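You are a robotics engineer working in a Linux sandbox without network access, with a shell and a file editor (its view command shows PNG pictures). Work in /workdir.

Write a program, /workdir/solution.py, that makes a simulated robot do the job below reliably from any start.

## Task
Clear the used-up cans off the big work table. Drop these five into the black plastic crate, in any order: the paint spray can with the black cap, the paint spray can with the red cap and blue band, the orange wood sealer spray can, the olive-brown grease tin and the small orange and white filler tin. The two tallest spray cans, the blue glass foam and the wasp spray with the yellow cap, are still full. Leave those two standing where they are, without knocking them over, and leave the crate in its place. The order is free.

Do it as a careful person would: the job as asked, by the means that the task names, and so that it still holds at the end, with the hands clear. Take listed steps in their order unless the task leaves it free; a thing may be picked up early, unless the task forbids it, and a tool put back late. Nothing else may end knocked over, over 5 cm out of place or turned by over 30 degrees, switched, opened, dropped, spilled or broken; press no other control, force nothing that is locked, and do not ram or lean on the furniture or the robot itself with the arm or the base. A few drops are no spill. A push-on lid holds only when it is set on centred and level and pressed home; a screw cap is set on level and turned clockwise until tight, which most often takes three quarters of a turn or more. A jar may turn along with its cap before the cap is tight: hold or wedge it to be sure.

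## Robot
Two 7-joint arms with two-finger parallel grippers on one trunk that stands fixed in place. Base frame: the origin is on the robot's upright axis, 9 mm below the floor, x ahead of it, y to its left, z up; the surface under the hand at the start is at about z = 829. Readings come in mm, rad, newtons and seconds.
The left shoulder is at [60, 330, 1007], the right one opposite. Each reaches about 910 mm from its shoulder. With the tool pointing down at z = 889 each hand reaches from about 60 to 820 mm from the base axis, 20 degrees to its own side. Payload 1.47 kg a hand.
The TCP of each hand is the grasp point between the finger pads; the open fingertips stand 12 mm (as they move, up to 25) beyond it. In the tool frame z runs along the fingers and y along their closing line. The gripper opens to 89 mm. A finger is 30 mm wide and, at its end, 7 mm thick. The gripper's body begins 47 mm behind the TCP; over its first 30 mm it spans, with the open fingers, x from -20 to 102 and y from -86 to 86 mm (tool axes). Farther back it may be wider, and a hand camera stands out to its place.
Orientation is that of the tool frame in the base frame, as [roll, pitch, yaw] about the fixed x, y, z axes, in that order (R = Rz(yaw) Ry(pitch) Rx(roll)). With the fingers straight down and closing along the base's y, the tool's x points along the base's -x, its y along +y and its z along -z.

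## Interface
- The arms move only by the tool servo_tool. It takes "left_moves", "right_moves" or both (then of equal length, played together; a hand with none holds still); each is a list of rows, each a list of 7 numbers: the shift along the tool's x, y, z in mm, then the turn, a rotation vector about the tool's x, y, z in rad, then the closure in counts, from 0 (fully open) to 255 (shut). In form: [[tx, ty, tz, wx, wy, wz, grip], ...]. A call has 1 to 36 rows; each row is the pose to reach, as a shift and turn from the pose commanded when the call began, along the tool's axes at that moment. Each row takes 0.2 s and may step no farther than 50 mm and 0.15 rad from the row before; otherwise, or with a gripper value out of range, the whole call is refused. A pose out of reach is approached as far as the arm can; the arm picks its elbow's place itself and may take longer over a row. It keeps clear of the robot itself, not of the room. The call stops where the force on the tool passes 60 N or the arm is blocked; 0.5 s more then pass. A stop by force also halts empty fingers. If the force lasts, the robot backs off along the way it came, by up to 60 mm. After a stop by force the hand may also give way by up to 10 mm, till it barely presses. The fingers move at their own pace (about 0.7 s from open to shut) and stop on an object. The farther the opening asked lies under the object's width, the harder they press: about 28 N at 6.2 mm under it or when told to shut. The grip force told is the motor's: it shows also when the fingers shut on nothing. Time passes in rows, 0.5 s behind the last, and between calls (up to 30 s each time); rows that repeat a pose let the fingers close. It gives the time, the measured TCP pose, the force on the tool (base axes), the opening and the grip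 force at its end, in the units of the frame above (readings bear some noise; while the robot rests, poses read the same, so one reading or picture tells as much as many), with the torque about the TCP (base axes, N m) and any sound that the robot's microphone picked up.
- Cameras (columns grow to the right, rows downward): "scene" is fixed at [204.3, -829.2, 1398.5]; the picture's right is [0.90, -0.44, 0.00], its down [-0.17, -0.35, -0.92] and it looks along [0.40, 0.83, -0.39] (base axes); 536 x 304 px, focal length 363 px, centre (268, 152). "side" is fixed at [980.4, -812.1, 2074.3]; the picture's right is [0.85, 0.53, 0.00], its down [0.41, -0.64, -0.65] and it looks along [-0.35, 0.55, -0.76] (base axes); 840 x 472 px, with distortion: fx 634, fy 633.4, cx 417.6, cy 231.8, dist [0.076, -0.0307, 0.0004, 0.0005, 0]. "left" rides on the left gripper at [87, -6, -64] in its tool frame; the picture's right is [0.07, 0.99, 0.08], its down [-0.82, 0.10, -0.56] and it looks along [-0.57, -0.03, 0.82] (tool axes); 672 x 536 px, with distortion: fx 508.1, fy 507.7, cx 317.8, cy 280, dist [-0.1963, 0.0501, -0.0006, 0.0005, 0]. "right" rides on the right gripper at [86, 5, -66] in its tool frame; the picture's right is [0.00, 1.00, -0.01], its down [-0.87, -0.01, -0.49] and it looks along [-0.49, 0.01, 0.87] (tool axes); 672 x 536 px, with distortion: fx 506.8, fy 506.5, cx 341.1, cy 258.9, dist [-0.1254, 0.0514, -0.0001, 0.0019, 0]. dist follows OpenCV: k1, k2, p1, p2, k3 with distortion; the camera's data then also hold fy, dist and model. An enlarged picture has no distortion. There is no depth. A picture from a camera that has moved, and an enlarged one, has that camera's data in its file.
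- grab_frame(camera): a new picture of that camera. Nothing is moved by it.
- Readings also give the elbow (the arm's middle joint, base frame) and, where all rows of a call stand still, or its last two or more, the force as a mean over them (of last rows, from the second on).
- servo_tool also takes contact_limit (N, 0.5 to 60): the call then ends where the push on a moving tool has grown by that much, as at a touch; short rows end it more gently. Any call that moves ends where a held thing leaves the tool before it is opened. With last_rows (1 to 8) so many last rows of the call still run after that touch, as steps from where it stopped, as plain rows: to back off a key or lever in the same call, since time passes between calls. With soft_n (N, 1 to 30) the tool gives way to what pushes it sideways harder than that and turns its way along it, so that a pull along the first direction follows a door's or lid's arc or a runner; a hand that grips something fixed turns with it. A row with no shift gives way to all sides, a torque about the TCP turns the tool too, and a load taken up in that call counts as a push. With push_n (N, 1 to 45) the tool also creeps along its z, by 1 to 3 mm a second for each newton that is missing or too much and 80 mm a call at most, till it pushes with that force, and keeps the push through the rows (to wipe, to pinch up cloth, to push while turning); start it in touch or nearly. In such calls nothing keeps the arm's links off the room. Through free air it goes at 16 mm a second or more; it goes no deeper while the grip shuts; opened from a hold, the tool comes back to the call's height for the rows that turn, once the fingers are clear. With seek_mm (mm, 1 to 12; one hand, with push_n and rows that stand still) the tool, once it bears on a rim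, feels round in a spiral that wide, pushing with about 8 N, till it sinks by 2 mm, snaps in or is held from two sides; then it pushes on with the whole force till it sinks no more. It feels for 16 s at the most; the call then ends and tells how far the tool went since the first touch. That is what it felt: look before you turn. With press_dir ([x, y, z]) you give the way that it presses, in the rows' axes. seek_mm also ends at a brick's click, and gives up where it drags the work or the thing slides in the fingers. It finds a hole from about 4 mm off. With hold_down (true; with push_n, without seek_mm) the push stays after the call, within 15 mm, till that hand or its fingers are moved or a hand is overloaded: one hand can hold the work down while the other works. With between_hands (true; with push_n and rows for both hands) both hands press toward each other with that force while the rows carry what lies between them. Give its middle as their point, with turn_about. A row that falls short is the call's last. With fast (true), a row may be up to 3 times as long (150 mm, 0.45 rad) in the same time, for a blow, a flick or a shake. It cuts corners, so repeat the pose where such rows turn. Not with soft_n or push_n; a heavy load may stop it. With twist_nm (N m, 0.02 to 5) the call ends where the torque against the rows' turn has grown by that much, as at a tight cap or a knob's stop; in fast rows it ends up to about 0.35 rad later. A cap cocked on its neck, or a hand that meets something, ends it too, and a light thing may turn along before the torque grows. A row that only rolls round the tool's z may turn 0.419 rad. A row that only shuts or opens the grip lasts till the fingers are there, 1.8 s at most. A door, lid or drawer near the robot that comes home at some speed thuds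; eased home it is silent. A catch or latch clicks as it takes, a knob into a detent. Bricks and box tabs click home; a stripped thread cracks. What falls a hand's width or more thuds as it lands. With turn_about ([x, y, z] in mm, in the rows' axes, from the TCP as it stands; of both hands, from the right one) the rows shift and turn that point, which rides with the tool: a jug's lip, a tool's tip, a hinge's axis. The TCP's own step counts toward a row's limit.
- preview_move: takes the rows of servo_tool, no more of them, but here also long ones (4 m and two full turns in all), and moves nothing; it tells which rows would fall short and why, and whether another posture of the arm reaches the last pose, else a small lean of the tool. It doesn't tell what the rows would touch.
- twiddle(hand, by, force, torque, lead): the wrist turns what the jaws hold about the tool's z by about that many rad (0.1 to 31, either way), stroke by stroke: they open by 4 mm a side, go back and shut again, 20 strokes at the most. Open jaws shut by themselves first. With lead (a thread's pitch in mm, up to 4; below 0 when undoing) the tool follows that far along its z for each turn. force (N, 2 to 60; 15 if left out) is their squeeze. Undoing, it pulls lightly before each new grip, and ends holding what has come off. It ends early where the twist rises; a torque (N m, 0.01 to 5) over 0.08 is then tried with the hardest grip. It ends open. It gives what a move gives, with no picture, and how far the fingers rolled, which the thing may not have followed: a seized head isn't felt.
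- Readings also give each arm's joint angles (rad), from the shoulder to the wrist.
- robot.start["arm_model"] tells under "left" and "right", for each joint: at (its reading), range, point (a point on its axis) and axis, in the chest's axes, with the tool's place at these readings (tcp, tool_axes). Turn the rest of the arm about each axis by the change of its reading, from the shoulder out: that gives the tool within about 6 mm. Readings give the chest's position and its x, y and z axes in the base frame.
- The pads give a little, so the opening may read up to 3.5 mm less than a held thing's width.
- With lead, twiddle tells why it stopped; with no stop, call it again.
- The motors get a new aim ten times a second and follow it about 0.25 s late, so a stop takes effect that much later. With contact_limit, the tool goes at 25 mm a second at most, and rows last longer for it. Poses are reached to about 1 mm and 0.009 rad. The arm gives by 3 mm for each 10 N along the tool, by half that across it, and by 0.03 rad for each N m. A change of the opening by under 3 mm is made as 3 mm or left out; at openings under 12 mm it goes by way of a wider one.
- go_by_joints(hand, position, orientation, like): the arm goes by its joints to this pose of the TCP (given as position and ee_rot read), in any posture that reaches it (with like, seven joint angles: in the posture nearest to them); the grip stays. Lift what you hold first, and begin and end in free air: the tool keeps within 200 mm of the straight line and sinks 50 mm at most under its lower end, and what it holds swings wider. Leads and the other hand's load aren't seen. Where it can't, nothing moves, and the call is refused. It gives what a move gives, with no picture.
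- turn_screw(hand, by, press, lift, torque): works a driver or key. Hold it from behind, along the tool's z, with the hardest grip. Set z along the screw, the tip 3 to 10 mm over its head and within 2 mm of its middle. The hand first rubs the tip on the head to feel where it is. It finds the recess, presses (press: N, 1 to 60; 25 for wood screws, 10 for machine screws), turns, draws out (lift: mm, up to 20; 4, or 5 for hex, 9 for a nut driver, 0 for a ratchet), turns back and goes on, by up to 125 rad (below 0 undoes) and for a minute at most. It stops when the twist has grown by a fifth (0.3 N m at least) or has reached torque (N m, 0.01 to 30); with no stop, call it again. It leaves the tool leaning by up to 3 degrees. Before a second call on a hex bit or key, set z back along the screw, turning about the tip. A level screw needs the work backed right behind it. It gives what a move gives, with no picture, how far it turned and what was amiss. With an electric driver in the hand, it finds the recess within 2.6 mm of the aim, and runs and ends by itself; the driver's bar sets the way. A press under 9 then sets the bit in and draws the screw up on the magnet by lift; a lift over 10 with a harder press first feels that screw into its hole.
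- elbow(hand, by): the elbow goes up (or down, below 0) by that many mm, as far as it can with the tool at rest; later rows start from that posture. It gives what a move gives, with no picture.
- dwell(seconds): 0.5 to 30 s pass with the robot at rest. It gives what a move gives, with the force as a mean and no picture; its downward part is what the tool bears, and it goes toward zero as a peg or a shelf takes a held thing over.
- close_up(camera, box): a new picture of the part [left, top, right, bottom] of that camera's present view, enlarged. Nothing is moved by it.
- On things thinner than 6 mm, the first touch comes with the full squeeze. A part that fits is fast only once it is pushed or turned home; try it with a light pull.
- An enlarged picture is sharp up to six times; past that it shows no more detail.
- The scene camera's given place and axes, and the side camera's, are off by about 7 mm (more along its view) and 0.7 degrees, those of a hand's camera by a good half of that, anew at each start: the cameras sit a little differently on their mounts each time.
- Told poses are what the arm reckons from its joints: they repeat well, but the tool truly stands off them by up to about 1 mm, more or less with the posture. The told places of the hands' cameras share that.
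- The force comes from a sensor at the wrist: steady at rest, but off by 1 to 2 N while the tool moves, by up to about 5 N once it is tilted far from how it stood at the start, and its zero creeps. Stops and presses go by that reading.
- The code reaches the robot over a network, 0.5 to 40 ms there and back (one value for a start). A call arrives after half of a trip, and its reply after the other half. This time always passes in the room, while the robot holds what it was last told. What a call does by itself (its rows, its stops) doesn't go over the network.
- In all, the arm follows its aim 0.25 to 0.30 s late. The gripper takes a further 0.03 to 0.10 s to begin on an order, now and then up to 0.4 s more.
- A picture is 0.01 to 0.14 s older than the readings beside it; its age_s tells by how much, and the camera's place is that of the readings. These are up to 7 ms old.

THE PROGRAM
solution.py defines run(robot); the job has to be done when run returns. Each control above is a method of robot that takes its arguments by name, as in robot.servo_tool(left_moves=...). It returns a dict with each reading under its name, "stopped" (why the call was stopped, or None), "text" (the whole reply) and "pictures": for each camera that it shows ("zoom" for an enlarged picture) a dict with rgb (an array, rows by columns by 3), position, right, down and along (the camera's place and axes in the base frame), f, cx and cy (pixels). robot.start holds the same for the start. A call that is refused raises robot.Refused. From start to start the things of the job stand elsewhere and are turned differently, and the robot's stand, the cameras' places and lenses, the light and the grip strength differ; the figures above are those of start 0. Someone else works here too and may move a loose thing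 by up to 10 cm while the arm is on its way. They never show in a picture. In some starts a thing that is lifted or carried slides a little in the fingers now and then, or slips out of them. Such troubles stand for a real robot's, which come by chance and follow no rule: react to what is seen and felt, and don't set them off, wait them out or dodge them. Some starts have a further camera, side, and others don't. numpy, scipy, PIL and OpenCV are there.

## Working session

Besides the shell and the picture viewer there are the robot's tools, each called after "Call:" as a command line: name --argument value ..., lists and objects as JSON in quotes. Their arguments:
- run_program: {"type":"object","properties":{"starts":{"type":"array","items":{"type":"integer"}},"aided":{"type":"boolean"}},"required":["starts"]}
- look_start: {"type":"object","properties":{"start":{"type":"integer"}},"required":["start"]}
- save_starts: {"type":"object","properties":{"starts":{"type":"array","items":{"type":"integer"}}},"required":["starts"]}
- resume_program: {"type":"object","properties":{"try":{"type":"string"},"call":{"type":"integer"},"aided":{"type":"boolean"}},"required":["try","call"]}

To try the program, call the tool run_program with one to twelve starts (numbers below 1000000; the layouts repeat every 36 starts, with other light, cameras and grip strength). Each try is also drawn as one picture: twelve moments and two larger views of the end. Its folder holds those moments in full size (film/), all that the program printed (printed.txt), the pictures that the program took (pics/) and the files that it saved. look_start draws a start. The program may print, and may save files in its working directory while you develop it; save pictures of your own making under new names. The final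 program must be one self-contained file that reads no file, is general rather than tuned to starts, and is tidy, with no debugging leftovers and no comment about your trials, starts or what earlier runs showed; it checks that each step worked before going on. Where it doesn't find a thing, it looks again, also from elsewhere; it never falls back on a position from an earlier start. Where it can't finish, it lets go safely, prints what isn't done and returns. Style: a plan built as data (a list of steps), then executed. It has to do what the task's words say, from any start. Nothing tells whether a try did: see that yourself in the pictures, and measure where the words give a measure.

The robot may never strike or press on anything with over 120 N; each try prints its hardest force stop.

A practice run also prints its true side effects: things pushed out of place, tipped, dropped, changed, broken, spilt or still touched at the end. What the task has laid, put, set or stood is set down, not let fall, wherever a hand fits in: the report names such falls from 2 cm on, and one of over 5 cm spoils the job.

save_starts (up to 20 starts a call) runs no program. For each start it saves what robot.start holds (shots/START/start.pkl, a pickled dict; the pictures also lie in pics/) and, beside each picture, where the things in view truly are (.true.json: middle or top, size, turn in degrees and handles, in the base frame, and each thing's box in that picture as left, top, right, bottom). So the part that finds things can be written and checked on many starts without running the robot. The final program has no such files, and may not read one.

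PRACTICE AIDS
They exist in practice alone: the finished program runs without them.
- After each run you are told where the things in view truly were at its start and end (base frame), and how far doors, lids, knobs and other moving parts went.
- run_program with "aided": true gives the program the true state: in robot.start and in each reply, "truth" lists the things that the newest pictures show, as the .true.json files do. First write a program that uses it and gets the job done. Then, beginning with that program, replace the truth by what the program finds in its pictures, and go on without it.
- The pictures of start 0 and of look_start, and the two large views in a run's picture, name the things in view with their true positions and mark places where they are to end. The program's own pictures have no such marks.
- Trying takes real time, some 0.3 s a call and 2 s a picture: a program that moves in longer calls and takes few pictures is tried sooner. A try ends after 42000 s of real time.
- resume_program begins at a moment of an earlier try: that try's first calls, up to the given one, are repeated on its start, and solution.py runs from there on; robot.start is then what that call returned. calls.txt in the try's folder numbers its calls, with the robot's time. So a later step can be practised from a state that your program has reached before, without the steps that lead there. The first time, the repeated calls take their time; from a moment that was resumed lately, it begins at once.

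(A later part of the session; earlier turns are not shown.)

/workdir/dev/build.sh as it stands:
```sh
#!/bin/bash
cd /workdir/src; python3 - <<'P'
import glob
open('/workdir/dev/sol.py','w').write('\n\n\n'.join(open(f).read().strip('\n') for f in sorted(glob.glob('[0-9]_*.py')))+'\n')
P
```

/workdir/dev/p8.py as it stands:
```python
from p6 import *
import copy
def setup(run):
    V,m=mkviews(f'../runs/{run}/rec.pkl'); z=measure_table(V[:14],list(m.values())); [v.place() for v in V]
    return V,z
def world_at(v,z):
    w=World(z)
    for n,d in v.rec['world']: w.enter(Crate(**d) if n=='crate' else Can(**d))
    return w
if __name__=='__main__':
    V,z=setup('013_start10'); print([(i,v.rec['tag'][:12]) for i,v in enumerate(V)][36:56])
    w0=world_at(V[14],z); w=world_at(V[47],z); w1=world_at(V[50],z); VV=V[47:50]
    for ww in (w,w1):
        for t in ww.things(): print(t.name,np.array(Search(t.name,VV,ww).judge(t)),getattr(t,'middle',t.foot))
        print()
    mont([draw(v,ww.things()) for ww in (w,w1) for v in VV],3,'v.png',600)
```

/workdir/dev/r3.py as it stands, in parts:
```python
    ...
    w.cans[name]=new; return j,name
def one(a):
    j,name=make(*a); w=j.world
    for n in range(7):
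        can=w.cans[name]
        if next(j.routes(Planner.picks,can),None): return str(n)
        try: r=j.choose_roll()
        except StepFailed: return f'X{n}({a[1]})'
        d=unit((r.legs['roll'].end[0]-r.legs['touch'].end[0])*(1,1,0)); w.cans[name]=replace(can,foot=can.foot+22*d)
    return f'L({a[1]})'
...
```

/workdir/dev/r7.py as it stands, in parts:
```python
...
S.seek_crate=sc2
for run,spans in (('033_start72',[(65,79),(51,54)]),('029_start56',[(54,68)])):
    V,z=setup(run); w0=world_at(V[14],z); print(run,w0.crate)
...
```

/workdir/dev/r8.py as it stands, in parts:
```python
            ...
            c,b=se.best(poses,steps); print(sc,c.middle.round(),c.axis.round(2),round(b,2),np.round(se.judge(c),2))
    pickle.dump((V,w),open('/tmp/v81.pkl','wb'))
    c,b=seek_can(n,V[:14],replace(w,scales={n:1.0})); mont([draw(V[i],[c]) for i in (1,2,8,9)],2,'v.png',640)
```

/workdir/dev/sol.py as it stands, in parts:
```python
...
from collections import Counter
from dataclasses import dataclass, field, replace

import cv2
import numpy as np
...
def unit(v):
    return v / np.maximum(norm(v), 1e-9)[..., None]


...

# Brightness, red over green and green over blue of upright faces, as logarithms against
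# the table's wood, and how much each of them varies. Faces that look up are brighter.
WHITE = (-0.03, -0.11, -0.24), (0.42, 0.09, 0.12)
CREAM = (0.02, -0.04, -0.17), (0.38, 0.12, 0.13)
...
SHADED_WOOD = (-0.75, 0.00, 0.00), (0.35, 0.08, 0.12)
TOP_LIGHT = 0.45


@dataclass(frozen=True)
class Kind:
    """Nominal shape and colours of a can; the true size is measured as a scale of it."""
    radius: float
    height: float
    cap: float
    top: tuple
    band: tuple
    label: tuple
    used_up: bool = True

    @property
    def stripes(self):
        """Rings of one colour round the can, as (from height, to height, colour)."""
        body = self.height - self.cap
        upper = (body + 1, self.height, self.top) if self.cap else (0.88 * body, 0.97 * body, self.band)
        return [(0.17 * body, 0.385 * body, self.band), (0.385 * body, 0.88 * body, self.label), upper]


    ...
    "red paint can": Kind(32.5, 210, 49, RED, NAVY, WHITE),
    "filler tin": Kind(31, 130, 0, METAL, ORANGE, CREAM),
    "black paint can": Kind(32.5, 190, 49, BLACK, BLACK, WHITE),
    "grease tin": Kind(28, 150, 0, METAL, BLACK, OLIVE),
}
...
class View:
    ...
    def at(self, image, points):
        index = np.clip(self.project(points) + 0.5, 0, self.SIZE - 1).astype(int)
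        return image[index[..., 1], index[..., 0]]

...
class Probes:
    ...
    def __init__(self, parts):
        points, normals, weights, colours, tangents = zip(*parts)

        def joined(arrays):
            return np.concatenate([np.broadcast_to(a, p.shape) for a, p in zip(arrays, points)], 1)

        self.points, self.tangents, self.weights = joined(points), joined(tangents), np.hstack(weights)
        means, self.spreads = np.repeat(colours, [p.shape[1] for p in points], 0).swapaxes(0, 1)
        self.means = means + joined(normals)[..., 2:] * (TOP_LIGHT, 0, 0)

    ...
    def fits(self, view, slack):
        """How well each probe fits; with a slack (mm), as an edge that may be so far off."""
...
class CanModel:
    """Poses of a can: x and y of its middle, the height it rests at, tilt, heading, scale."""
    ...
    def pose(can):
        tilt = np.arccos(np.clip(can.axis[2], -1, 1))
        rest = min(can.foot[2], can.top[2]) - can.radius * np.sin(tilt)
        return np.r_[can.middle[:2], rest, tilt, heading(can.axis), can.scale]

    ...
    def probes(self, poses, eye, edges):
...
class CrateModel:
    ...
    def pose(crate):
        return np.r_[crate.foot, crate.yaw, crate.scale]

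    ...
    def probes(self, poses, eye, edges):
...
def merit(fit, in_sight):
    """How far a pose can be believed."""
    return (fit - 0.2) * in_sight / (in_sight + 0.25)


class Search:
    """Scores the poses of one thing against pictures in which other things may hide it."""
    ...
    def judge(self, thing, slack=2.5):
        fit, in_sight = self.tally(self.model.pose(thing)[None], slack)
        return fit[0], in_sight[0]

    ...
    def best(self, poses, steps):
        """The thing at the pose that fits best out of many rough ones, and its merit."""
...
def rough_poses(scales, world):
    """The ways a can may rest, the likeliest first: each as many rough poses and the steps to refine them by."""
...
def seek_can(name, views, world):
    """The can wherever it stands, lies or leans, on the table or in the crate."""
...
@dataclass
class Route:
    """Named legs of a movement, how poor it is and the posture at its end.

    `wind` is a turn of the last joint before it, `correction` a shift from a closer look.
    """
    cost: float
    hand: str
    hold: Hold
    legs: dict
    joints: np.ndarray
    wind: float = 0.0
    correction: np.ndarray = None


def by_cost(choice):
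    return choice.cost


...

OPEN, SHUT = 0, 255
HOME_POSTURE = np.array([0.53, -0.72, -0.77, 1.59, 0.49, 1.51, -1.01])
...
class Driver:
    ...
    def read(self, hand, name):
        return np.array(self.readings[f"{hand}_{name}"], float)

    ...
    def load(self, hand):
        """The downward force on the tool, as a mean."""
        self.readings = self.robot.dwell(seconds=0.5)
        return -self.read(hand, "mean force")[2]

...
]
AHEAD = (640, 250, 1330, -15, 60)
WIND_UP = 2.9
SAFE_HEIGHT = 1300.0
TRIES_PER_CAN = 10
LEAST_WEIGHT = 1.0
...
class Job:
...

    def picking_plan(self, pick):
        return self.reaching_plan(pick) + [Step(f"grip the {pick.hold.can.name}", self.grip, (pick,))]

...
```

View /workdir/dev/v.png

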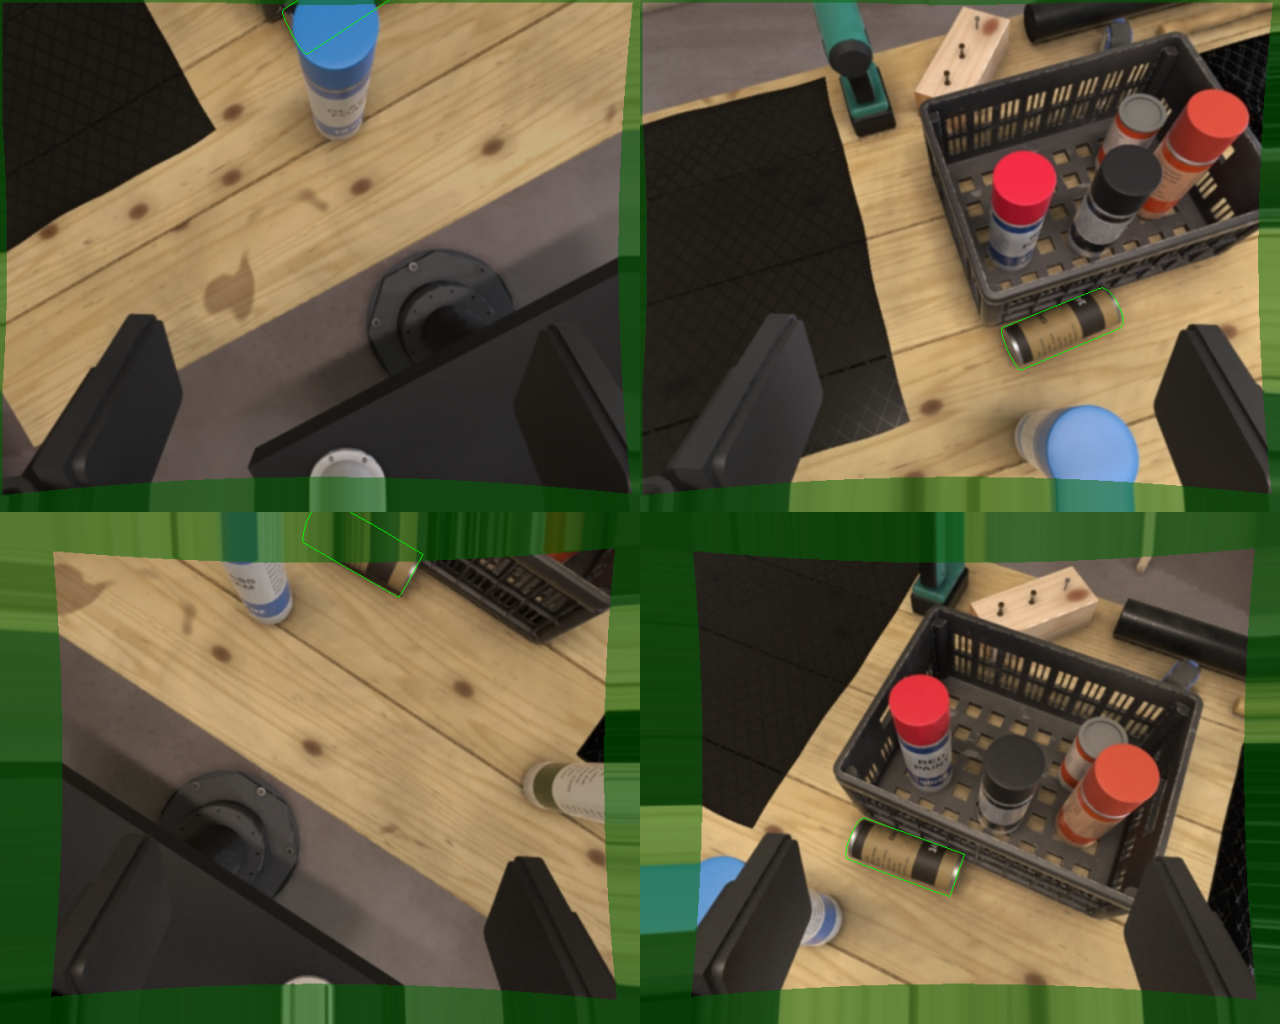

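```bash
cd /workdir/dev; cat > r9.py <<'E'
from p8 import *
import sol as S
def parts(V,w,c):
    se=Search(c.name,V,w); pose=CanModel.pose(c)[None]; F=0;W=0; C=0
    for v,cover in se.views:
        p=se.model.probes(pose,v.position,True); wt=p.weights*(p.points[...,2]>v.at(cover,p.points)); F=F+wt*p.fits(v,2.5); W=W+wt
        rays=v.position-p.points; inw=unit(np.cross(rays,p.tangents))*2.5
        C=C+wt[...,None]*(v.at(v.colours,p.points+inw)-p.means)/p.spreads
    print(c.name,c.axis.round(1),round(merit(*se.judge(c)),2))
    for n,s in (('lid',slice(0,15)),('band',slice(15,21)),('label',slice(21,27)),('outline',slice(27,33)),('upper',slice(33,39))):
        t=W[0,s].sum()+1e-9; print('  ',n,round(t,1),round(F[0,s].sum()/t,2),(C[0,s].sum(0)/t).round(1))
V,w=pickle.load(open('/tmp/v81.pkl','rb')); n='grease tin'
c,b=seek_can(n,V[:14],replace(w,scales={n:1.0})); parts(V[:14],w,c)
V,z=setup('032_start42'); w=world_at(V[63],z); parts(V[60:67],w,w.cans[n])
V,z=setup('032_start46'); w=world_at(V[68],z); parts(V[65:72],w,w.cans['filler tin']); w=world_at(V[14],z); parts(V[:14],w,w.cans[n])
E
timeout 500 python3 r9.py
```

```text
grease tin [-0.1  1.   0. ] 0.25
   lid 32.7 0.35 [-0.8  1.1  0.7]
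   band 43.6 0.7 [-0.9  0.4  0.4]
   label 40.3 0.78 [-0.8  0.4 -0.4]
   outline 40.0 0.48 [-0.8  0.5 -0.3]
   upper 41.1 0.64 [-0.8  0.3  0.3]
grease tin [0.1 1.  0. ] 0.24
   lid 19.2 0.23 [-0.3  1.5  1.6]
   band 22.7 0.79 [-0.5  0.7  0.8]
   label 22.6 0.89 [-0.4  0.5 -0.3]
   outline 24.7 0.53 [ 0.1  0.6 -0.2]
   upper 21.9 0.81 [-0.4  0.2  0.3]
filler tin [-0.9  0.4  0. ] 0.35
   lid 19.0 0.45 [-0.4  1.2  0.9]
   band 36.6 0.87 [-0.2  0.5 -0.6]
   label 34.2 0.76 [-0.4  0.8 -0.5]
   outline 32.1 0.75 [-0.7 -0.1 -0.3]
   upper 28.5 0.76 [-0.3  0.2 -0.7]
grease tin [0. 0. 1.] 0.45
   lid 100.0 0.89 [ 0.3  0.  -0.3]
   band 7.8 0.53 [-0.9  1.1  0.9]
   label 8.8 0.78 [-0.8  0.5 -0.5]
   outline 14.6 0.77 [-0.4  0.7 -0.5]
   upper 11.1 0.63 [-0.7  1.2  0.6]
```

```bash
cd /workdir/dev; cat > r10.py <<'E'
from p8 import *
V,w=pickle.load(open('/tmp/v81.pkl','rb')); n='grease tin'
def rep(tag,VV,w,n):
    w=replace(w,cans={k:c for k,c in w.cans.items() if k!=n}); se=Search(n,VV,w)
    print(tag,n,[round(float(se.best(p,s)[1]),2) for p,s in rough_poses([w.scales.get(n,1.)],w)],flush=True)
rep('81 table',V[:14],w,n)
for run,L in (('032_start42',[(63,n)]),('032_start46',[(68,'filler tin'),(75,'filler tin')]),('033_start72',[(23,n)]),('033_start81',[(59,n)])):
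    V,z=setup(run)
    for i,nm in L: rep(run,V[i-3:i],world_at(V[i],z),nm)
E
timeout 280 python3 r10.py > o1.txt; cd ../src; python3 - <<'E'
import re
s=open('1_things.py').read()
a=s.index("# Brightness, red over green"); b=s.index("@dataclass(frozen=True)")
body=s[s.index("WHITE = ("):s.index("TOP_LIGHT = 0.45")]
body=re.sub(r"^(\w+) = (.*)$",r"\1 = Colour(\2)",body,flags=re.M)
body=body.replace("METAL = Colour((-0.28, -0.13, -0.24), (0.45, 0.09, 0.12))","METAL = Colour((-0.48, -0.03, -0.12), (0.45, 0.09, 0.12), upward=(0.65, -0.10, -0.12))")
s=s[:a]+'''class Colour(NamedTuple):
    """Brightness, red over green and green over blue, as logarithms against the table's wood.

    `mean` holds for upright faces; `upward` is added for faces that look up.
    """
    mean: tuple
    spread: tuple
    upward: tuple = (0.45, 0.0, 0.0)


'''+body+"\n\n"+s[b:]
s=s.replace("from dataclasses import dataclass, field, replace\n","from dataclasses import dataclass, field, replace\nfrom typing import NamedTuple\n")
s=s.replace("    top: tuple\n    band: tuple\n    label: tuple\n","    top: Colour\n    band: Colour\n    label: Colour\n")
open('1_things.py','w').write(s)
def sub(f,a,b):
    s=open(f).read(); assert s.count(a)==1,(f,a,s.count(a)); open(f,'w').write(s.replace(a,b))
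sub('3_b_find.py',"        means, self.spreads = np.repeat","        means, self.spreads, upward = np.repeat")
sub('3_b_find.py',"* (TOP_LIGHT, 0, 0)","* upward")
E
cd ../dev; ./build.sh; grep -n TOP_LIGHT sol.py; timeout 280 python3 r10.py > o2.txt; cat o1.txt; echo; cat o2.txt
```

```text
81 table grease tin [0.15, 0.14, 0.25, 0.16]
032_start42 grease tin [0.15, 0.13, 0.26, 0.15]
032_start46 filler tin [0.14, 0.0, 0.37, 0.02]
032_start46 filler tin [0.13, 0.0, 0.4, 0.0]
033_start72 grease tin [0.15, 0.32, 0.13, 0.25]
033_start81 grease tin [0.1, 0.35, 0.12, 0.26]

81 table grease tin [0.15, 0.16, 0.36, 0.15]
032_start42 grease tin [0.15, 0.16, 0.39, 0.16]
032_start46 filler tin [0.14, 0.0, 0.47, 0.0]
032_start46 filler tin [0.13, 0.0, 0.47, 0.0]
033_start72 grease tin [0.15, 0.36, 0.18, 0.25]
033_start81 grease tin [0.1, 0.35, 0.13, 0.26]
```

```bash
cd /workdir/dev; cat sol.py hook_res.py > ../solution.py
```

```text
(no output)
```

Call:
resume_program --try "034_start81" --call 186

```text
start 81: the program ran to its end; ended at 825 s after 192 calls; force stops 0; side effects: none; picture: runs/038_start81/film.png
truly, at the start (base frame, mm): black paint can middle [476.0, 9.0, 907.0], turned 174.0 degrees; scrap crate middle [864.0, -106.0, 900.0], turned -91.0 degrees; red paint can middle [433.0, -379.0, 917.0], turned -66.0 degrees; wood sealer can middle [611.0, -183.0, 915.0], turned 110.0 degrees; grease tin middle [536.0, -73.0, 895.0], turned 100.0 degrees; filler tin middle [505.0, -261.0, 885.0], turned 30.0 degrees; glass foam can middle [570.0, 61.0, 948.0], turned -91.0 degrees; wasp spray can middle [566.0, -407.0, 945.0], turned 47.0 degrees; spray can cap middle [476.0, 9.0, 987.0], turned 174.0 degrees; spray can cap middle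 [433.0, -379.0, 1007.0], turned -66.0 degrees; spray can cap middle [570.0, 61.0, 1069.0], turned -91.0 degrees; spray can cap middle [566.0, -407.0, 1063.0], turned 47.0 degrees; spray can cap middle [611.0, -183.0, 1002.0], turned 110.0 degrees
truly, at the end (base frame, mm): black paint can middle [806.0, -110.0, 918.0], turned 91.0 degrees; scrap crate middle [865.0, -106.0, 900.0], turned -91.0 degrees; red paint can middle [824.0, 10.0, 929.0], turned -49.0 degrees; wood sealer can middle [834.0, -221.0, 926.0], turned 73.0 degrees; grease tin middle [893.0, -32.0, 859.0], turned 154.0 degrees; filler tin middle [909.0, -198.0, 896.0], turned 62.0 degrees; glass foam can middle [570.0, 61.0, 948.0], turned -91.0 degrees; wasp spray can middle [566.0, -407.0, 945.0], turned 47.0 degrees; spray can cap middle [566.0, -407.0, 1063.0], turned 47.0 degrees
truly, parts that move: left screw slides from 0 (shut) to 22 (open) mm: 0 at the start, 0 to 0 on the way, 0 at the end; right screw slides from 0 (shut) to 22 (open) mm: 0 at the start, 0 to 0 on the way, 0 at the end
roll grease tin [691. -17. 848.] [-0.07  1.   -0.01] right 0 7.4 -26 cant -9 []
roll grease tin [689. -19. 849.] [-0.07  1.   -0.03] right 0 6.9 -19 cant -9 []
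Could not roll the grease tin clear: the fingers met nothing
roll grease tin [691. -18. 847.] [-0.07  1.   -0.02] right 0 7.3 -19 cant -9 []
roll grease tin [684. -21. 849.] [-0.08  1.   -0.01] right 0 5.9 -19 cant -9 []
roll grease tin [675. -28. 849.] [-0.08  1.   -0.03] right 0 4.8 -13 cant -9 []
pick grease tin [657. -33. 850.] [-0.09  0.99 -0.04] right 0 4.8 128 cant 38 []
Could not lift the grease tin: stopped in row 5 (right hand): the held thing left the tool; the commanded pose is now the measured one
roll grease tin [683. -25. 849.] [-0.    1.   -0.03] right 0 5.5 -19 cant -9 []
roll grease tin [675. -29. 847.] [-0.05  1.   -0.01] right 0 5.0 -13 cant -9 []
pick grease tin [656. -34. 850.] [-0.06  1.   -0.05] right 0 3.9 128 cant 38 []
Done: the five used-up cans are in the crate and the two full ones stand.
```

```bash
cd /workdir/dev; sed 's/^def one(a):/def one(a):\n    S.WIND_UP=0/' r3.py > r3b.py; timeout 560 python3 r3b.py 26 wall end side
```

```text
wall 3 2 X0(2) 2 2 2 2 0 1 X0(9) 2 X1(11) 2 2 X1(14) 2 2 2 2 2 0 2 0 3 2 2 t101
end 1 0 X0(2) 0 0 X0(5) X0(6) 0 0 0 0 0 0 0 1 0 1 0 0 0 0 0 1 0 0 0 t29
side 1 2 2 0 2 2 2 2 2 0 2 2 2 1 X0(14) 3 2 2 3 2 1 2 1 2 2 1 t83
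```

```bash
cd /workdir/src; python3 - <<'E'
old=open('../runs/034_start81/solution.py').read()
def restore(f,start,end):
    s=open(f).read(); a=s.index(start); b=s.index(end,a) if end else len(s)
    oa=old.index(start); ob=old.index(end or "\n\n\n# ----",oa)
    open(f,'w').write(s[:a]+old[oa:ob]+(s[b:] or "\n"))
restore('5_drive.py',"OPEN, SHUT = 0, 255",None)
restore('6_job.py',"AHEAD = (640","    def picking_plan(")
restore('4_plan.py',"class Route:","def by_cost(")
s=open('6_job.py').read(); open('6_job.py','w').write(s.replace("TRIES_PER_CAN = 10","TRIES_PER_CAN = 16"))
E
cd ../dev; ./build.sh; cp sol.py ../solution.py; diff ../runs/034_start81/solution.py ../solution.py | grep '^>' | grep -v "= Colour(("; python3 tp.py 18
```

```text
> from typing import NamedTuple
> class Colour(NamedTuple):
>     """Brightness, red over green and green over blue, as logarithms against the table's wood.
> 
>     `mean` holds for upright faces; `upward` is added for faces that look up.
>     """
>     mean: tuple
>     spread: tuple
>     upward: tuple = (0.45, 0.0, 0.0)
> 
> 
>     top: Colour
>     band: Colour
>     label: Colour
>         means, self.spreads, upward = np.repeat(colours, [p.shape[1] for p in points], 0).swapaxes(0, 1)
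>         self.means = means + joined(normals)[..., 2:] * upward
>         cants, places = grid(deg(np.arange(-54, 55, 9)), np.linspace(60, can.height - can.cap - 66, 3)).T[..., None]
>         for lean in deg([-26, -19, -13, -8, 8, 19, 26]):
> TRIES_PER_CAN = 16
18 [ 842 -137] gr 0/3 f3|fr 0/4 f3|rr 0/7 f75|bl 0/6 f87|wl 0/8 f75| t34
```

Call:
run_program --starts '[81,56,86,2017,2019,2022,2027,2031]'

```text
start 81: the program ran to its end; ended at 332 s after 167 calls; force stops 0; side effects: none; picture: runs/039_start81/film.png
truly, at the start (base frame, mm): black paint can middle [476.0, 9.0, 907.0], turned 174.0 degrees; scrap crate middle [864.0, -106.0, 900.0], turned -91.0 degrees; red paint can middle [433.0, -379.0, 917.0], turned -66.0 degrees; wood sealer can middle [611.0, -183.0, 915.0], turned 110.0 degrees; grease tin middle [536.0, -73.0, 895.0], turned 100.0 degrees; filler tin middle [505.0, -261.0, 885.0], turned 30.0 degrees; glass foam can middle [570.0, 61.0, 948.0], turned -91.0 degrees; wasp spray can middle [566.0, -407.0, 945.0], turned 47.0 degrees; spray can cap middle [476.0, 9.0, 987.0], turned 174.0 degrees; spray can cap middle [433.0, -379.0, 1007.0], turned -66.0 degrees; spray can cap middle [570.0, 61.0, 1069.0], turned -91.0 degrees; spray can cap middle [566.0, -407.0, 1063.0], turned 47.0 degrees; spray can cap middle [611.0, -183.0, 1002.0], turned 110.0 degrees
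truly, at the end (base frame, mm): black paint can middle [920.0, -95.0, 918.0], turned 96.0 degrees; scrap crate middle [864.0, -106.0, 900.0], turned -91.0 degrees; red paint can middle [810.0, 6.0, 929.0], turned -59.0 degrees; wood sealer can middle [813.0, -200.0, 926.0], turned 80.0 degrees; grease tin middle [781.0, -98.0, 906.0], turned 12.0 degrees; filler tin middle [896.0, -192.0, 896.0], turned 68.0 degrees; glass foam can middle [570.0, 61.0, 948.0], turned -91.0 degrees; wasp spray can middle [566.0, -407.0, 945.0], turned 47.0 degrees; spray can cap middle [566.0, -407.0, 1063.0], turned 47.0 degrees
truly, parts that move: left screw slides from 0 (shut) to 22 (open) mm: 0 at the start, 0 to 0 on the way, 0 at the end; right screw slides from 0 (shut) to 22 (open) mm: 0 at the start, 0 to 0 on the way, 0 at the end; nail slides from 0 (shut) to 22 (open) mm: 0 at the start, 0 to 0 on the way, 0 at the end; teal drill trigger slides from 0 (shut) to 8 (open) mm: -0 at the start, -0 to -0 on the way, -0 at the end
Could not hold the grease tin: the fingers are 0 mm apart
Done: the five used-up cans are in the crate and the two full ones stand.

start 56: the program ran to its end; ended at 385 s after 192 calls; force stops 0; side effects: none; picture: runs/039_start56/film.png
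truly, at the start (base frame, mm): black paint can middle [403.0, 224.0, 916.0], turned 66.0 degrees; scrap crate middle [858.0, 33.0, 903.0], turned -87.0 degrees; red paint can middle [526.0, -437.0, 926.0], turned 96.0 degrees; wood sealer can middle [563.0, 179.0, 924.0], turned -56.0 degrees; grease tin middle [398.0, 57.0, 899.0], turned 105.0 degrees; filler tin middle [537.0, -99.0, 889.0], turned 60.0 degrees; glass foam can middle [763.0, 291.0, 959.0], turned -77.0 degrees; wasp spray can middle [435.0, -76.0, 956.0], turned -22.0 degrees; spray can cap middle [403.0, 224.0, 999.0], turned 66.0 degrees; spray can cap middle [435.0, -76.0, 1080.0], turned -22.0 degrees; spray can cap middle [526.0, -437.0, 1021.0], turned 96.0 degrees; spray can cap middle [563.0, 179.0, 1016.0], turned -56.0 degrees
truly, at the end (base frame, mm): black paint can middle [794.0, 21.0, 927.0], turned -17.0 degrees; scrap crate middle [858.0, 33.0, 903.0], turned -87.0 degrees; red paint can middle [797.0, -81.0, 938.0], turned 88.0 degrees; wood sealer can middle [879.0, 11.0, 935.0], turned 1.0 degrees; grease tin middle [885.0, 101.0, 910.0], turned 116.0 degrees; filler tin middle [800.0, 112.0, 900.0], turned -178.0 degrees; glass foam can middle [763.0, 291.0, 959.0], turned -77.0 degrees; wasp spray can middle [435.0, -76.0, 956.0], turned -22.0 degrees
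truly, parts that move: right screw slides from 0 (shut) to 22 (open) mm: 0 at the start, 0 to 0 on the way, 0 at the end; left screw slides from 0 (shut) to 22 (open) mm: 0 at the start, 0 to 0 on the way, 0 at the end; nail slides from 0 (shut) to 22 (open) mm: 0 at the start, 0 to 0 on the way, 0 at the end; teal drill trigger slides from 0 (shut) to 8 (open) mm: -0 at the start, -0 to -0 on the way, -0 at the end
Could not hold the wood sealer can: it slid 15 mm in the fingers
Could not hold the wood sealer can: it slid 24 mm in the fingers
Done: the five used-up cans are in the crate and the two full ones stand.

start 86: the program ran to its end; ended at 548 s after 307 calls; force stops 0; side effects: spray can/cap was pushed out of place; spray can/cap came off; picture: runs/039_start86/film.png
truly, at the start (base frame, mm): black paint can middle [533.0, 314.0, 912.0], turned 114.0 degrees; scrap crate middle [849.0, -184.0, 907.0], turned 86.0 degrees; red paint can middle [544.0, -649.0, 922.0], turned -34.0 degrees; wood sealer can middle [543.0, -67.0, 920.0], turned 126.0 degrees; grease tin middle [419.0, 62.0, 904.0], turned 43.0 degrees; filler tin middle [470.0, -330.0, 894.0], turned -112.0 degrees; glass foam can middle [815.0, 125.0, 951.0], turned -17.0 degrees; wasp spray can middle [603.0, -216.0, 949.0], turned 58.0 degrees; spray can cap middle [543.0, -67.0, 1003.0], turned 126.0 degrees; spray can cap middle [533.0, 314.0, 988.0], turned 114.0 degrees; spray can cap middle [603.0, -216.0, 1062.0], turned 58.0 degrees
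truly, at the end (base frame, mm): black paint can middle [541.0, 318.0, 912.0], turned 112.0 degrees; scrap crate middle [849.0, -184.0, 907.0], turned 86.0 degrees; red paint can middle [828.0, -294.0, 933.0], turned -36.0 degrees; wood sealer can middle [645.0, -172.0, 860.0], turned -161.0 degrees; grease tin middle [798.0, -75.0, 915.0], turned 113.0 degrees; filler tin middle [897.0, -250.0, 905.0], turned -171.0 degrees; glass foam can middle [815.0, 125.0, 951.0], turned -17.0 degrees; wasp spray can middle [595.0, -228.0, 949.0], turned 41.0 degrees; spray can cap middle [595.0, -228.0, 1062.0], turned 41.0 degrees
truly, parts that move: nail slides from 0 (shut) to 22 (open) mm: 0 at the start, 0 to 0 on the way, 0 at the end; right screw slides from 0 (shut) to 22 (open) mm: 0 at the start, 0 to 0 on the way, 0 at the end; left screw slides from 0 (shut) to 22 (open) mm: 0 at the start, 0 to 0 on the way, 0 at the end
Could not lift the black paint can: stopped in row 6 (right hand): the held thing left the tool; the commanded pose is now the measured one
Could not hold the wood sealer can: its weight isn't in the hand
Could not aim at the black paint can: the black paint can moved
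Could not carry the wood sealer can: stopped in row 5 (right hand): the held thing left the tool; the commanded pose is now the measured one
Could not clear a can: no hand can get at what is left
Not done, or not confirmed: the black paint can was not found; the wood sealer can is not in the crate

start 2017: the program ran to its end; ended at 329 s after 170 calls; force stops 0; side effects: none; picture: runs/039_start2017/film.png
truly, at the start (base frame, mm): black paint can middle [417.0, 370.0, 912.0], turned -45.0 degrees; scrap crate middle [832.0, 78.0, 904.0], turned 105.0 degrees; red paint can middle [518.0, -370.0, 923.0], turned 152.0 degrees; wood sealer can middle [563.0, 96.0, 920.0], turned 61.0 degrees; grease tin middle [377.0, 212.0, 897.0], turned 143.0 degrees; filler tin middle [389.0, -123.0, 887.0], turned 180.0 degrees; glass foam can middle [555.0, 253.0, 954.0], turned 5.0 degrees; wasp spray can middle [683.0, -218.0, 952.0], turned -99.0 degrees; spray can cap middle [555.0, 253.0, 1078.0], turned 5.0 degrees; spray can cap middle [417.0, 370.0, 994.0], turned -45.0 degrees; spray can cap middle [563.0, 96.0, 1010.0], turned 61.0 degrees; spray can cap middle [518.0, -370.0, 1015.0], turned 152.0 degrees; spray can cap middle [683.0, -218.0, 1073.0], turned -99.0 degrees
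truly, at the end (base frame, mm): black paint can middle [838.0, 71.0, 924.0], turned -105.0 degrees; scrap crate middle [832.0, 78.0, 904.0], turned 105.0 degrees; red paint can middle [872.0, 208.0, 934.0], turned 173.0 degrees; wood sealer can middle [774.0, 176.0, 932.0], turned 115.0 degrees; grease tin middle [782.0, -2.0, 909.0], turned 92.0 degrees; filler tin middle [865.0, -39.0, 899.0], turned 103.0 degrees; glass foam can middle [555.0, 253.0, 954.0], turned 5.0 degrees; wasp spray can middle [683.0, -218.0, 952.0], turned -99.0 degrees; spray can cap middle [555.0, 253.0, 1078.0], turned 5.0 degrees
truly, parts that move: right screw slides from 0 (shut) to 22 (open) mm: 0 at the start, 0 to 0 on the way, 0 at the end; left screw slides from 0 (shut) to 22 (open) mm: 0 at the start, 0 to 0 on the way, 0 at the end; nail slides from 0 (shut) to 22 (open) mm: 0 at the start, 0 to 0 on the way, 0 at the end; teal drill trigger slides from 0 (shut) to 8 (open) mm: -0 at the start, -0 to -0 on the way, -0 at the end; teal drill chuck turns from 0 (shut) to 360 (open) degrees: 0 at the start, 0 to 0 on the way, 0 at the end
Done: the five used-up cans are in the crate and the two full ones stand.

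start 2019: the program ran to its end; ended at 325 s after 169 calls; force stops 0; side effects: none; picture: runs/039_start2019/film.png
truly, at the start (base frame, mm): black paint can middle [489.0, -27.0, 902.0], turned -70.0 degrees; scrap crate middle [813.0, -167.0, 900.0], turned 85.0 degrees; red paint can middle [457.0, -598.0, 912.0], turned 171.0 degrees; wood sealer can middle [587.0, -90.0, 909.0], turned -136.0 degrees; grease tin middle [577.0, 52.0, 892.0], turned 177.0 degrees; filler tin middle [355.0, -234.0, 882.0], turned 14.0 degrees; glass foam can middle [349.0, 94.0, 942.0], turned 51.0 degrees; wasp spray can middle [469.0, -323.0, 939.0], turned 164.0 degrees; spray can cap middle [349.0, 94.0, 1059.0], turned 51.0 degrees; spray can cap middle [469.0, -323.0, 1054.0], turned 164.0 degrees; spray can cap middle [489.0, -27.0, 979.0], turned -70.0 degrees; spray can cap middle [457.0, -598.0, 999.0], turned 171.0 degrees; spray can cap middle [587.0, -90.0, 994.0], turned -136.0 degrees
truly, at the end (base frame, mm): black paint can middle [843.0, -56.0, 914.0], turned -4.0 degrees; scrap crate middle [813.0, -167.0, 900.0], turned 85.0 degrees; red paint can middle [787.0, -288.0, 923.0], turned -177.0 degrees; wood sealer can middle [758.0, -29.0, 921.0], turned 179.0 degrees; grease tin middle [864.0, -262.0, 904.0], turned -114.0 degrees; filler tin middle [822.0, -176.0, 894.0], turned -64.0 degrees; glass foam can middle [349.0, 94.0, 942.0], turned 51.0 degrees; wasp spray can middle [469.0, -323.0, 939.0], turned 164.0 degrees; spray can cap middle [469.0, -323.0, 1054.0], turned 164.0 degrees
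truly, parts that move: nail slides from 0 (shut) to 22 (open) mm: 0 at the start, 0 to 0 on the way, 0 at the end; right screw slides from 0 (shut) to 22 (open) mm: 0 at the start, 0 to 0 on the way, 0 at the end; left screw slides from 0 (shut) to 22 (open) mm: 0 at the start, 0 to 0 on the way, 0 at the end; teal drill trigger slides from 0 (shut) to 8 (open) mm: -0 at the start, -0 to -0 on the way, -0 at the end; teal drill chuck turns from 0 (shut) to 360 (open) degrees: 0 at the start, 0 to 0 on the way, 0 at the end
Done: the five used-up cans are in the crate and the two full ones stand.

start 2022: the program ran to its end; ended at 336 s after 169 calls; force stops 0; side effects: none; picture: runs/039_start2022/film.png
truly, at the start (base frame, mm): black paint can middle [377.0, 371.0, 899.0], turned 164.0 degrees; scrap crate middle [769.0, -158.0, 897.0], turned 89.0 degrees; red paint can middle [330.0, -660.0, 910.0], turned 168.0 degrees; wood sealer can middle [410.0, 107.0, 907.0], turned 23.0 degrees; grease tin middle [251.0, 38.0, 886.0], turned -94.0 degrees; filler tin middle [286.0, -386.0, 876.0], turned -21.0 degrees; glass foam can middle [276.0, 119.0, 941.0], turned -2.0 degrees; wasp spray can middle [462.0, -233.0, 938.0], turned 41.0 degrees; spray can cap middle [276.0, 119.0, 1063.0], turned -2.0 degrees; spray can cap middle [410.0, 107.0, 996.0], turned 23.0 degrees; spray can cap middle [462.0, -233.0, 1058.0], turned 41.0 degrees; spray can cap middle [377.0, 371.0, 980.0], turned 164.0 degrees
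truly, at the end (base frame, mm): black paint can middle [804.0, -55.0, 912.0], turned -147.0 degrees; scrap crate middle [768.0, -158.0, 897.0], turned 89.0 degrees; red paint can middle [760.0, -287.0, 922.0], turned 75.0 degrees; wood sealer can middle [724.0, -37.0, 919.0], turned 75.0 degrees; grease tin middle [786.0, -175.0, 898.0], turned 146.0 degrees; filler tin middle [837.0, -267.0, 888.0], turned -138.0 degrees; glass foam can middle [276.0, 119.0, 941.0], turned -2.0 degrees; wasp spray can middle [462.0, -233.0, 938.0], turned 41.0 degrees; spray can cap middle [462.0, -233.0, 1058.0], turned 41.0 degrees
truly, parts that move: right screw slides from 0 (shut) to 22 (open) mm: 0 at the start, 0 to 0 on the way, 0 at the end; left screw slides from 0 (shut) to 22 (open) mm: 0 at the start, 0 to 0 on the way, 0 at the end; nail slides from 0 (shut) to 22 (open) mm: 0 at the start, 0 to 0 on the way, 0 at the end; teal drill trigger slides from 0 (shut) to 8 (open) mm: -0 at the start, -0 to -0 on the way, -0 at the end; teal drill chuck turns from 0 (shut) to 360 (open) degrees: 0 at the start, 0 to 0 on the way, 0 at the end
Done: the five used-up cans are in the crate and the two full ones stand.

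start 2027: the program ran to its end; ended at 349 s after 171 calls; force stops 0; side effects: none; picture: runs/039_start2027/film.png
truly, at the start (base frame, mm): black paint can middle [436.0, 340.0, 904.0], turned -90.0 degrees; scrap crate middle [830.0, -31.0, 907.0], turned -87.0 degrees; red paint can middle [467.0, -455.0, 914.0], turned 47.0 degrees; wood sealer can middle [464.0, 67.0, 911.0], turned 2.0 degrees; grease tin middle [483.0, -42.0, 899.0], turned 34.0 degrees; filler tin middle [451.0, -182.0, 889.0], turned -18.0 degrees; glass foam can middle [601.0, 153.0, 942.0], turned 167.0 degrees; wasp spray can middle [633.0, -166.0, 939.0], turned 112.0 degrees; spray can cap middle [464.0, 67.0, 991.0], turned 2.0 degrees; spray can cap middle [601.0, 153.0, 1052.0], turned 167.0 degrees; spray can cap middle [633.0, -166.0, 1048.0], turned 112.0 degrees; spray can cap middle [436.0, 340.0, 977.0], turned -90.0 degrees; spray can cap middle [467.0, -455.0, 996.0], turned 47.0 degrees
truly, at the end (base frame, mm): black paint can middle [804.0, -77.0, 916.0], turned -136.0 degrees; scrap crate middle [830.0, -31.0, 907.0], turned -87.0 degrees; red paint can middle [873.0, -135.0, 925.0], turned 28.0 degrees; wood sealer can middle [775.0, -158.0, 923.0], turned -27.0 degrees; grease tin middle [765.0, 25.0, 911.0], turned 25.0 degrees; filler tin middle [825.0, 72.0, 901.0], turned 26.0 degrees; glass foam can middle [601.0, 153.0, 942.0], turned 167.0 degrees; wasp spray can middle [633.0, -166.0, 939.0], turned 112.0 degrees
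truly, parts that move: left screw slides from 0 (shut) to 22 (open) mm: 0 at the start, 0 to 0 on the way, 0 at the end; right screw slides from 0 (shut) to 22 (open) mm: 0 at the start, 0 to 0 on the way, 0 at the end; teal drill trigger slides from 0 (shut) to 8 (open) mm: -0 at the start, -0 to -0 on the way, -0 at the end; nail slides from 0 (shut) to 22 (open) mm: 0 at the start, 0 to 0 on the way, 0 at the end
Done: the five used-up cans are in the crate and the two full ones stand.

start 2031: the program ran to its end; ended at 464 s after 214 calls; force stops 0; side effects: none; picture: runs/039_start2031/film.png
truly, at the start (base frame, mm): black paint can middle [419.0, 148.0, 899.0], turned -27.0 degrees; scrap crate middle [803.0, 18.0, 897.0], turned -83.0 degrees; red paint can middle [399.0, -465.0, 909.0], turned -80.0 degrees; wood sealer can middle [531.0, 195.0, 906.0], turned 143.0 degrees; grease tin middle [595.0, 22.0, 890.0], turned -41.0 degrees; filler tin middle [376.0, 32.0, 880.0], turned 120.0 degrees; glass foam can middle [672.0, 266.0, 938.0], turned 108.0 degrees; wasp spray can middle [616.0, -226.0, 935.0], turned 161.0 degrees; spray can cap middle [419.0, 148.0, 975.0], turned -27.0 degrees; spray can cap middle [616.0, -226.0, 1048.0], turned 161.0 degrees; spray can cap middle [531.0, 195.0, 990.0], turned 143.0 degrees; spray can cap middle [399.0, -465.0, 995.0], turned -80.0 degrees; spray can cap middle [672.0, 266.0, 1053.0], turned 108.0 degrees
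truly, at the end (base frame, mm): black paint can middle [779.0, -102.0, 910.0], turned -144.0 degrees; scrap crate middle [803.0, 18.0, 896.0], turned -83.0 degrees; red paint can middle [739.0, 3.0, 920.0], turned -144.0 degrees; wood sealer can middle [856.0, 23.0, 918.0], turned -168.0 degrees; grease tin middle [850.0, -64.0, 902.0], turned -104.0 degrees; filler tin middle [842.0, 108.0, 892.0], turned 154.0 degrees; glass foam can middle [672.0, 266.0, 938.0], turned 108.0 degrees; wasp spray can middle [616.0, -226.0, 935.0], turned 161.0 degrees
truly, parts that move: left screw slides from 0 (shut) to 22 (open) mm: 0 at the start, 0 to 0 on the way, 0 at the end; right screw slides from 0 (shut) to 22 (open) mm: 0 at the start, 0 to 0 on the way, 0 at the end; nail slides from 0 (shut) to 22 (open) mm: 0 at the start, 0 to 0 on the way, 0 at the end; teal drill trigger slides from 0 (shut) to 8 (open) mm: -0 at the start, -0 to -0 on the way, -0 at the end
Could not lift the grease tin: stopped in row 5 (right hand): the held thing left the tool; the commanded pose is now the measured one
Could not carry the red paint can: stopped in row 8 (left hand): the held thing left the tool; the commanded pose is now the measured one
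Could not aim at the red paint can: it is 5 mm off its planned place
Done: the five used-up cans are in the crate and the two full ones stand.
```

```bash
cd /workdir; ls runs | tail -12; ls runs/039_start86 runs/039_start86/pics | head -120; cat runs/039_start86/printed.txt; wc -l solution.py src/*.py; cmp solution.py dev/sol.py
```

```text
035_start81
036_start81
037_start81
038_start81
039_start2017
039_start2019
039_start2022
039_start2027
039_start2031
039_start56
039_start81
039_start86
runs/039_start86:
calls.txt
film
film.png
pics
printed.txt
solution.py

runs/039_start86/pics:
000_left.json
000_left.png
000_right.json
000_right.png
000_scene.json
000_scene.png
000_side.json
000_side.png
010_left.json
010_left.png
013_left.json
013_left.png
015_left.json
015_left.png
017_left.json
017_left.png
020_left.json
020_left.png
022_left.json
022_left.png
024_left.json
024_left.png
027_right.json
027_right.png
029_right.json
029_right.png
031_right.json
031_right.png
034_right.json
034_right.png
036_right.json
036_right.png
039_right.json
039_right.png
041_right.json
041_right.png
044_right.json
044_right.png
045_left.json
045_left.png
047_right.json
047_right.png
048_left.json
048_left.png
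057_left.json
057_left.png
060_left.json
060_left.png
068_right.json
068_right.png
072_right.json
072_right.png
073_left.json
073_left.png
076_left.json
076_left.png
077_right.json
077_right.png
079_left.json
079_left.png
080_right.json
080_right.png
088_right.json
088_right.png
091_right.json
091_right.png
096_left.json
096_left.png
099_left.json
099_left.png
100_right.json
100_right.png
104_right.json
104_right.png
105_left.json
105_left.png
107_right.json
107_right.png
108_left.json
108_left.png
115_right.json
115_right.png
121_right.json
121_right.png
124_right.json
124_right.png
125_left.json
125_left.png
127_left.json
127_left.png
130_left.json
130_left.png
132_left.json
132_left.png
134_left.json
134_left.png
136_left.json
136_left.png
138_left.json
138_left.png
141_left.json
141_left.png
143_right.json
143_right.png
145_right.json
145_right.png
147_right.json
147_right.png
149_right.json
149_right.png
152_right.json
Could not lift the black paint can: stopped in row 6 (right hand): the held thing left the tool; the commanded pose is now the measured one
Could not hold the wood sealer can: its weight isn't in the hand
Could not aim at the black paint can: the black paint can moved
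Could not carry the wood sealer can: stopped in row 5 (right hand): the held thing left the tool; the commanded pose is now the measured one
Could not clear a can: no hand can get at what is left
Not done, or not confirmed: the black paint can was not found; the wood sealer can is not in the crate
  1637 solution.py
   253 src/1_things.py
   176 src/2_arm.py
   111 src/3_a_views.py
   297 src/3_b_find.py
   308 src/4_plan.py
   133 src/5_drive.py
   351 src/6_job.py
  3266 total
```

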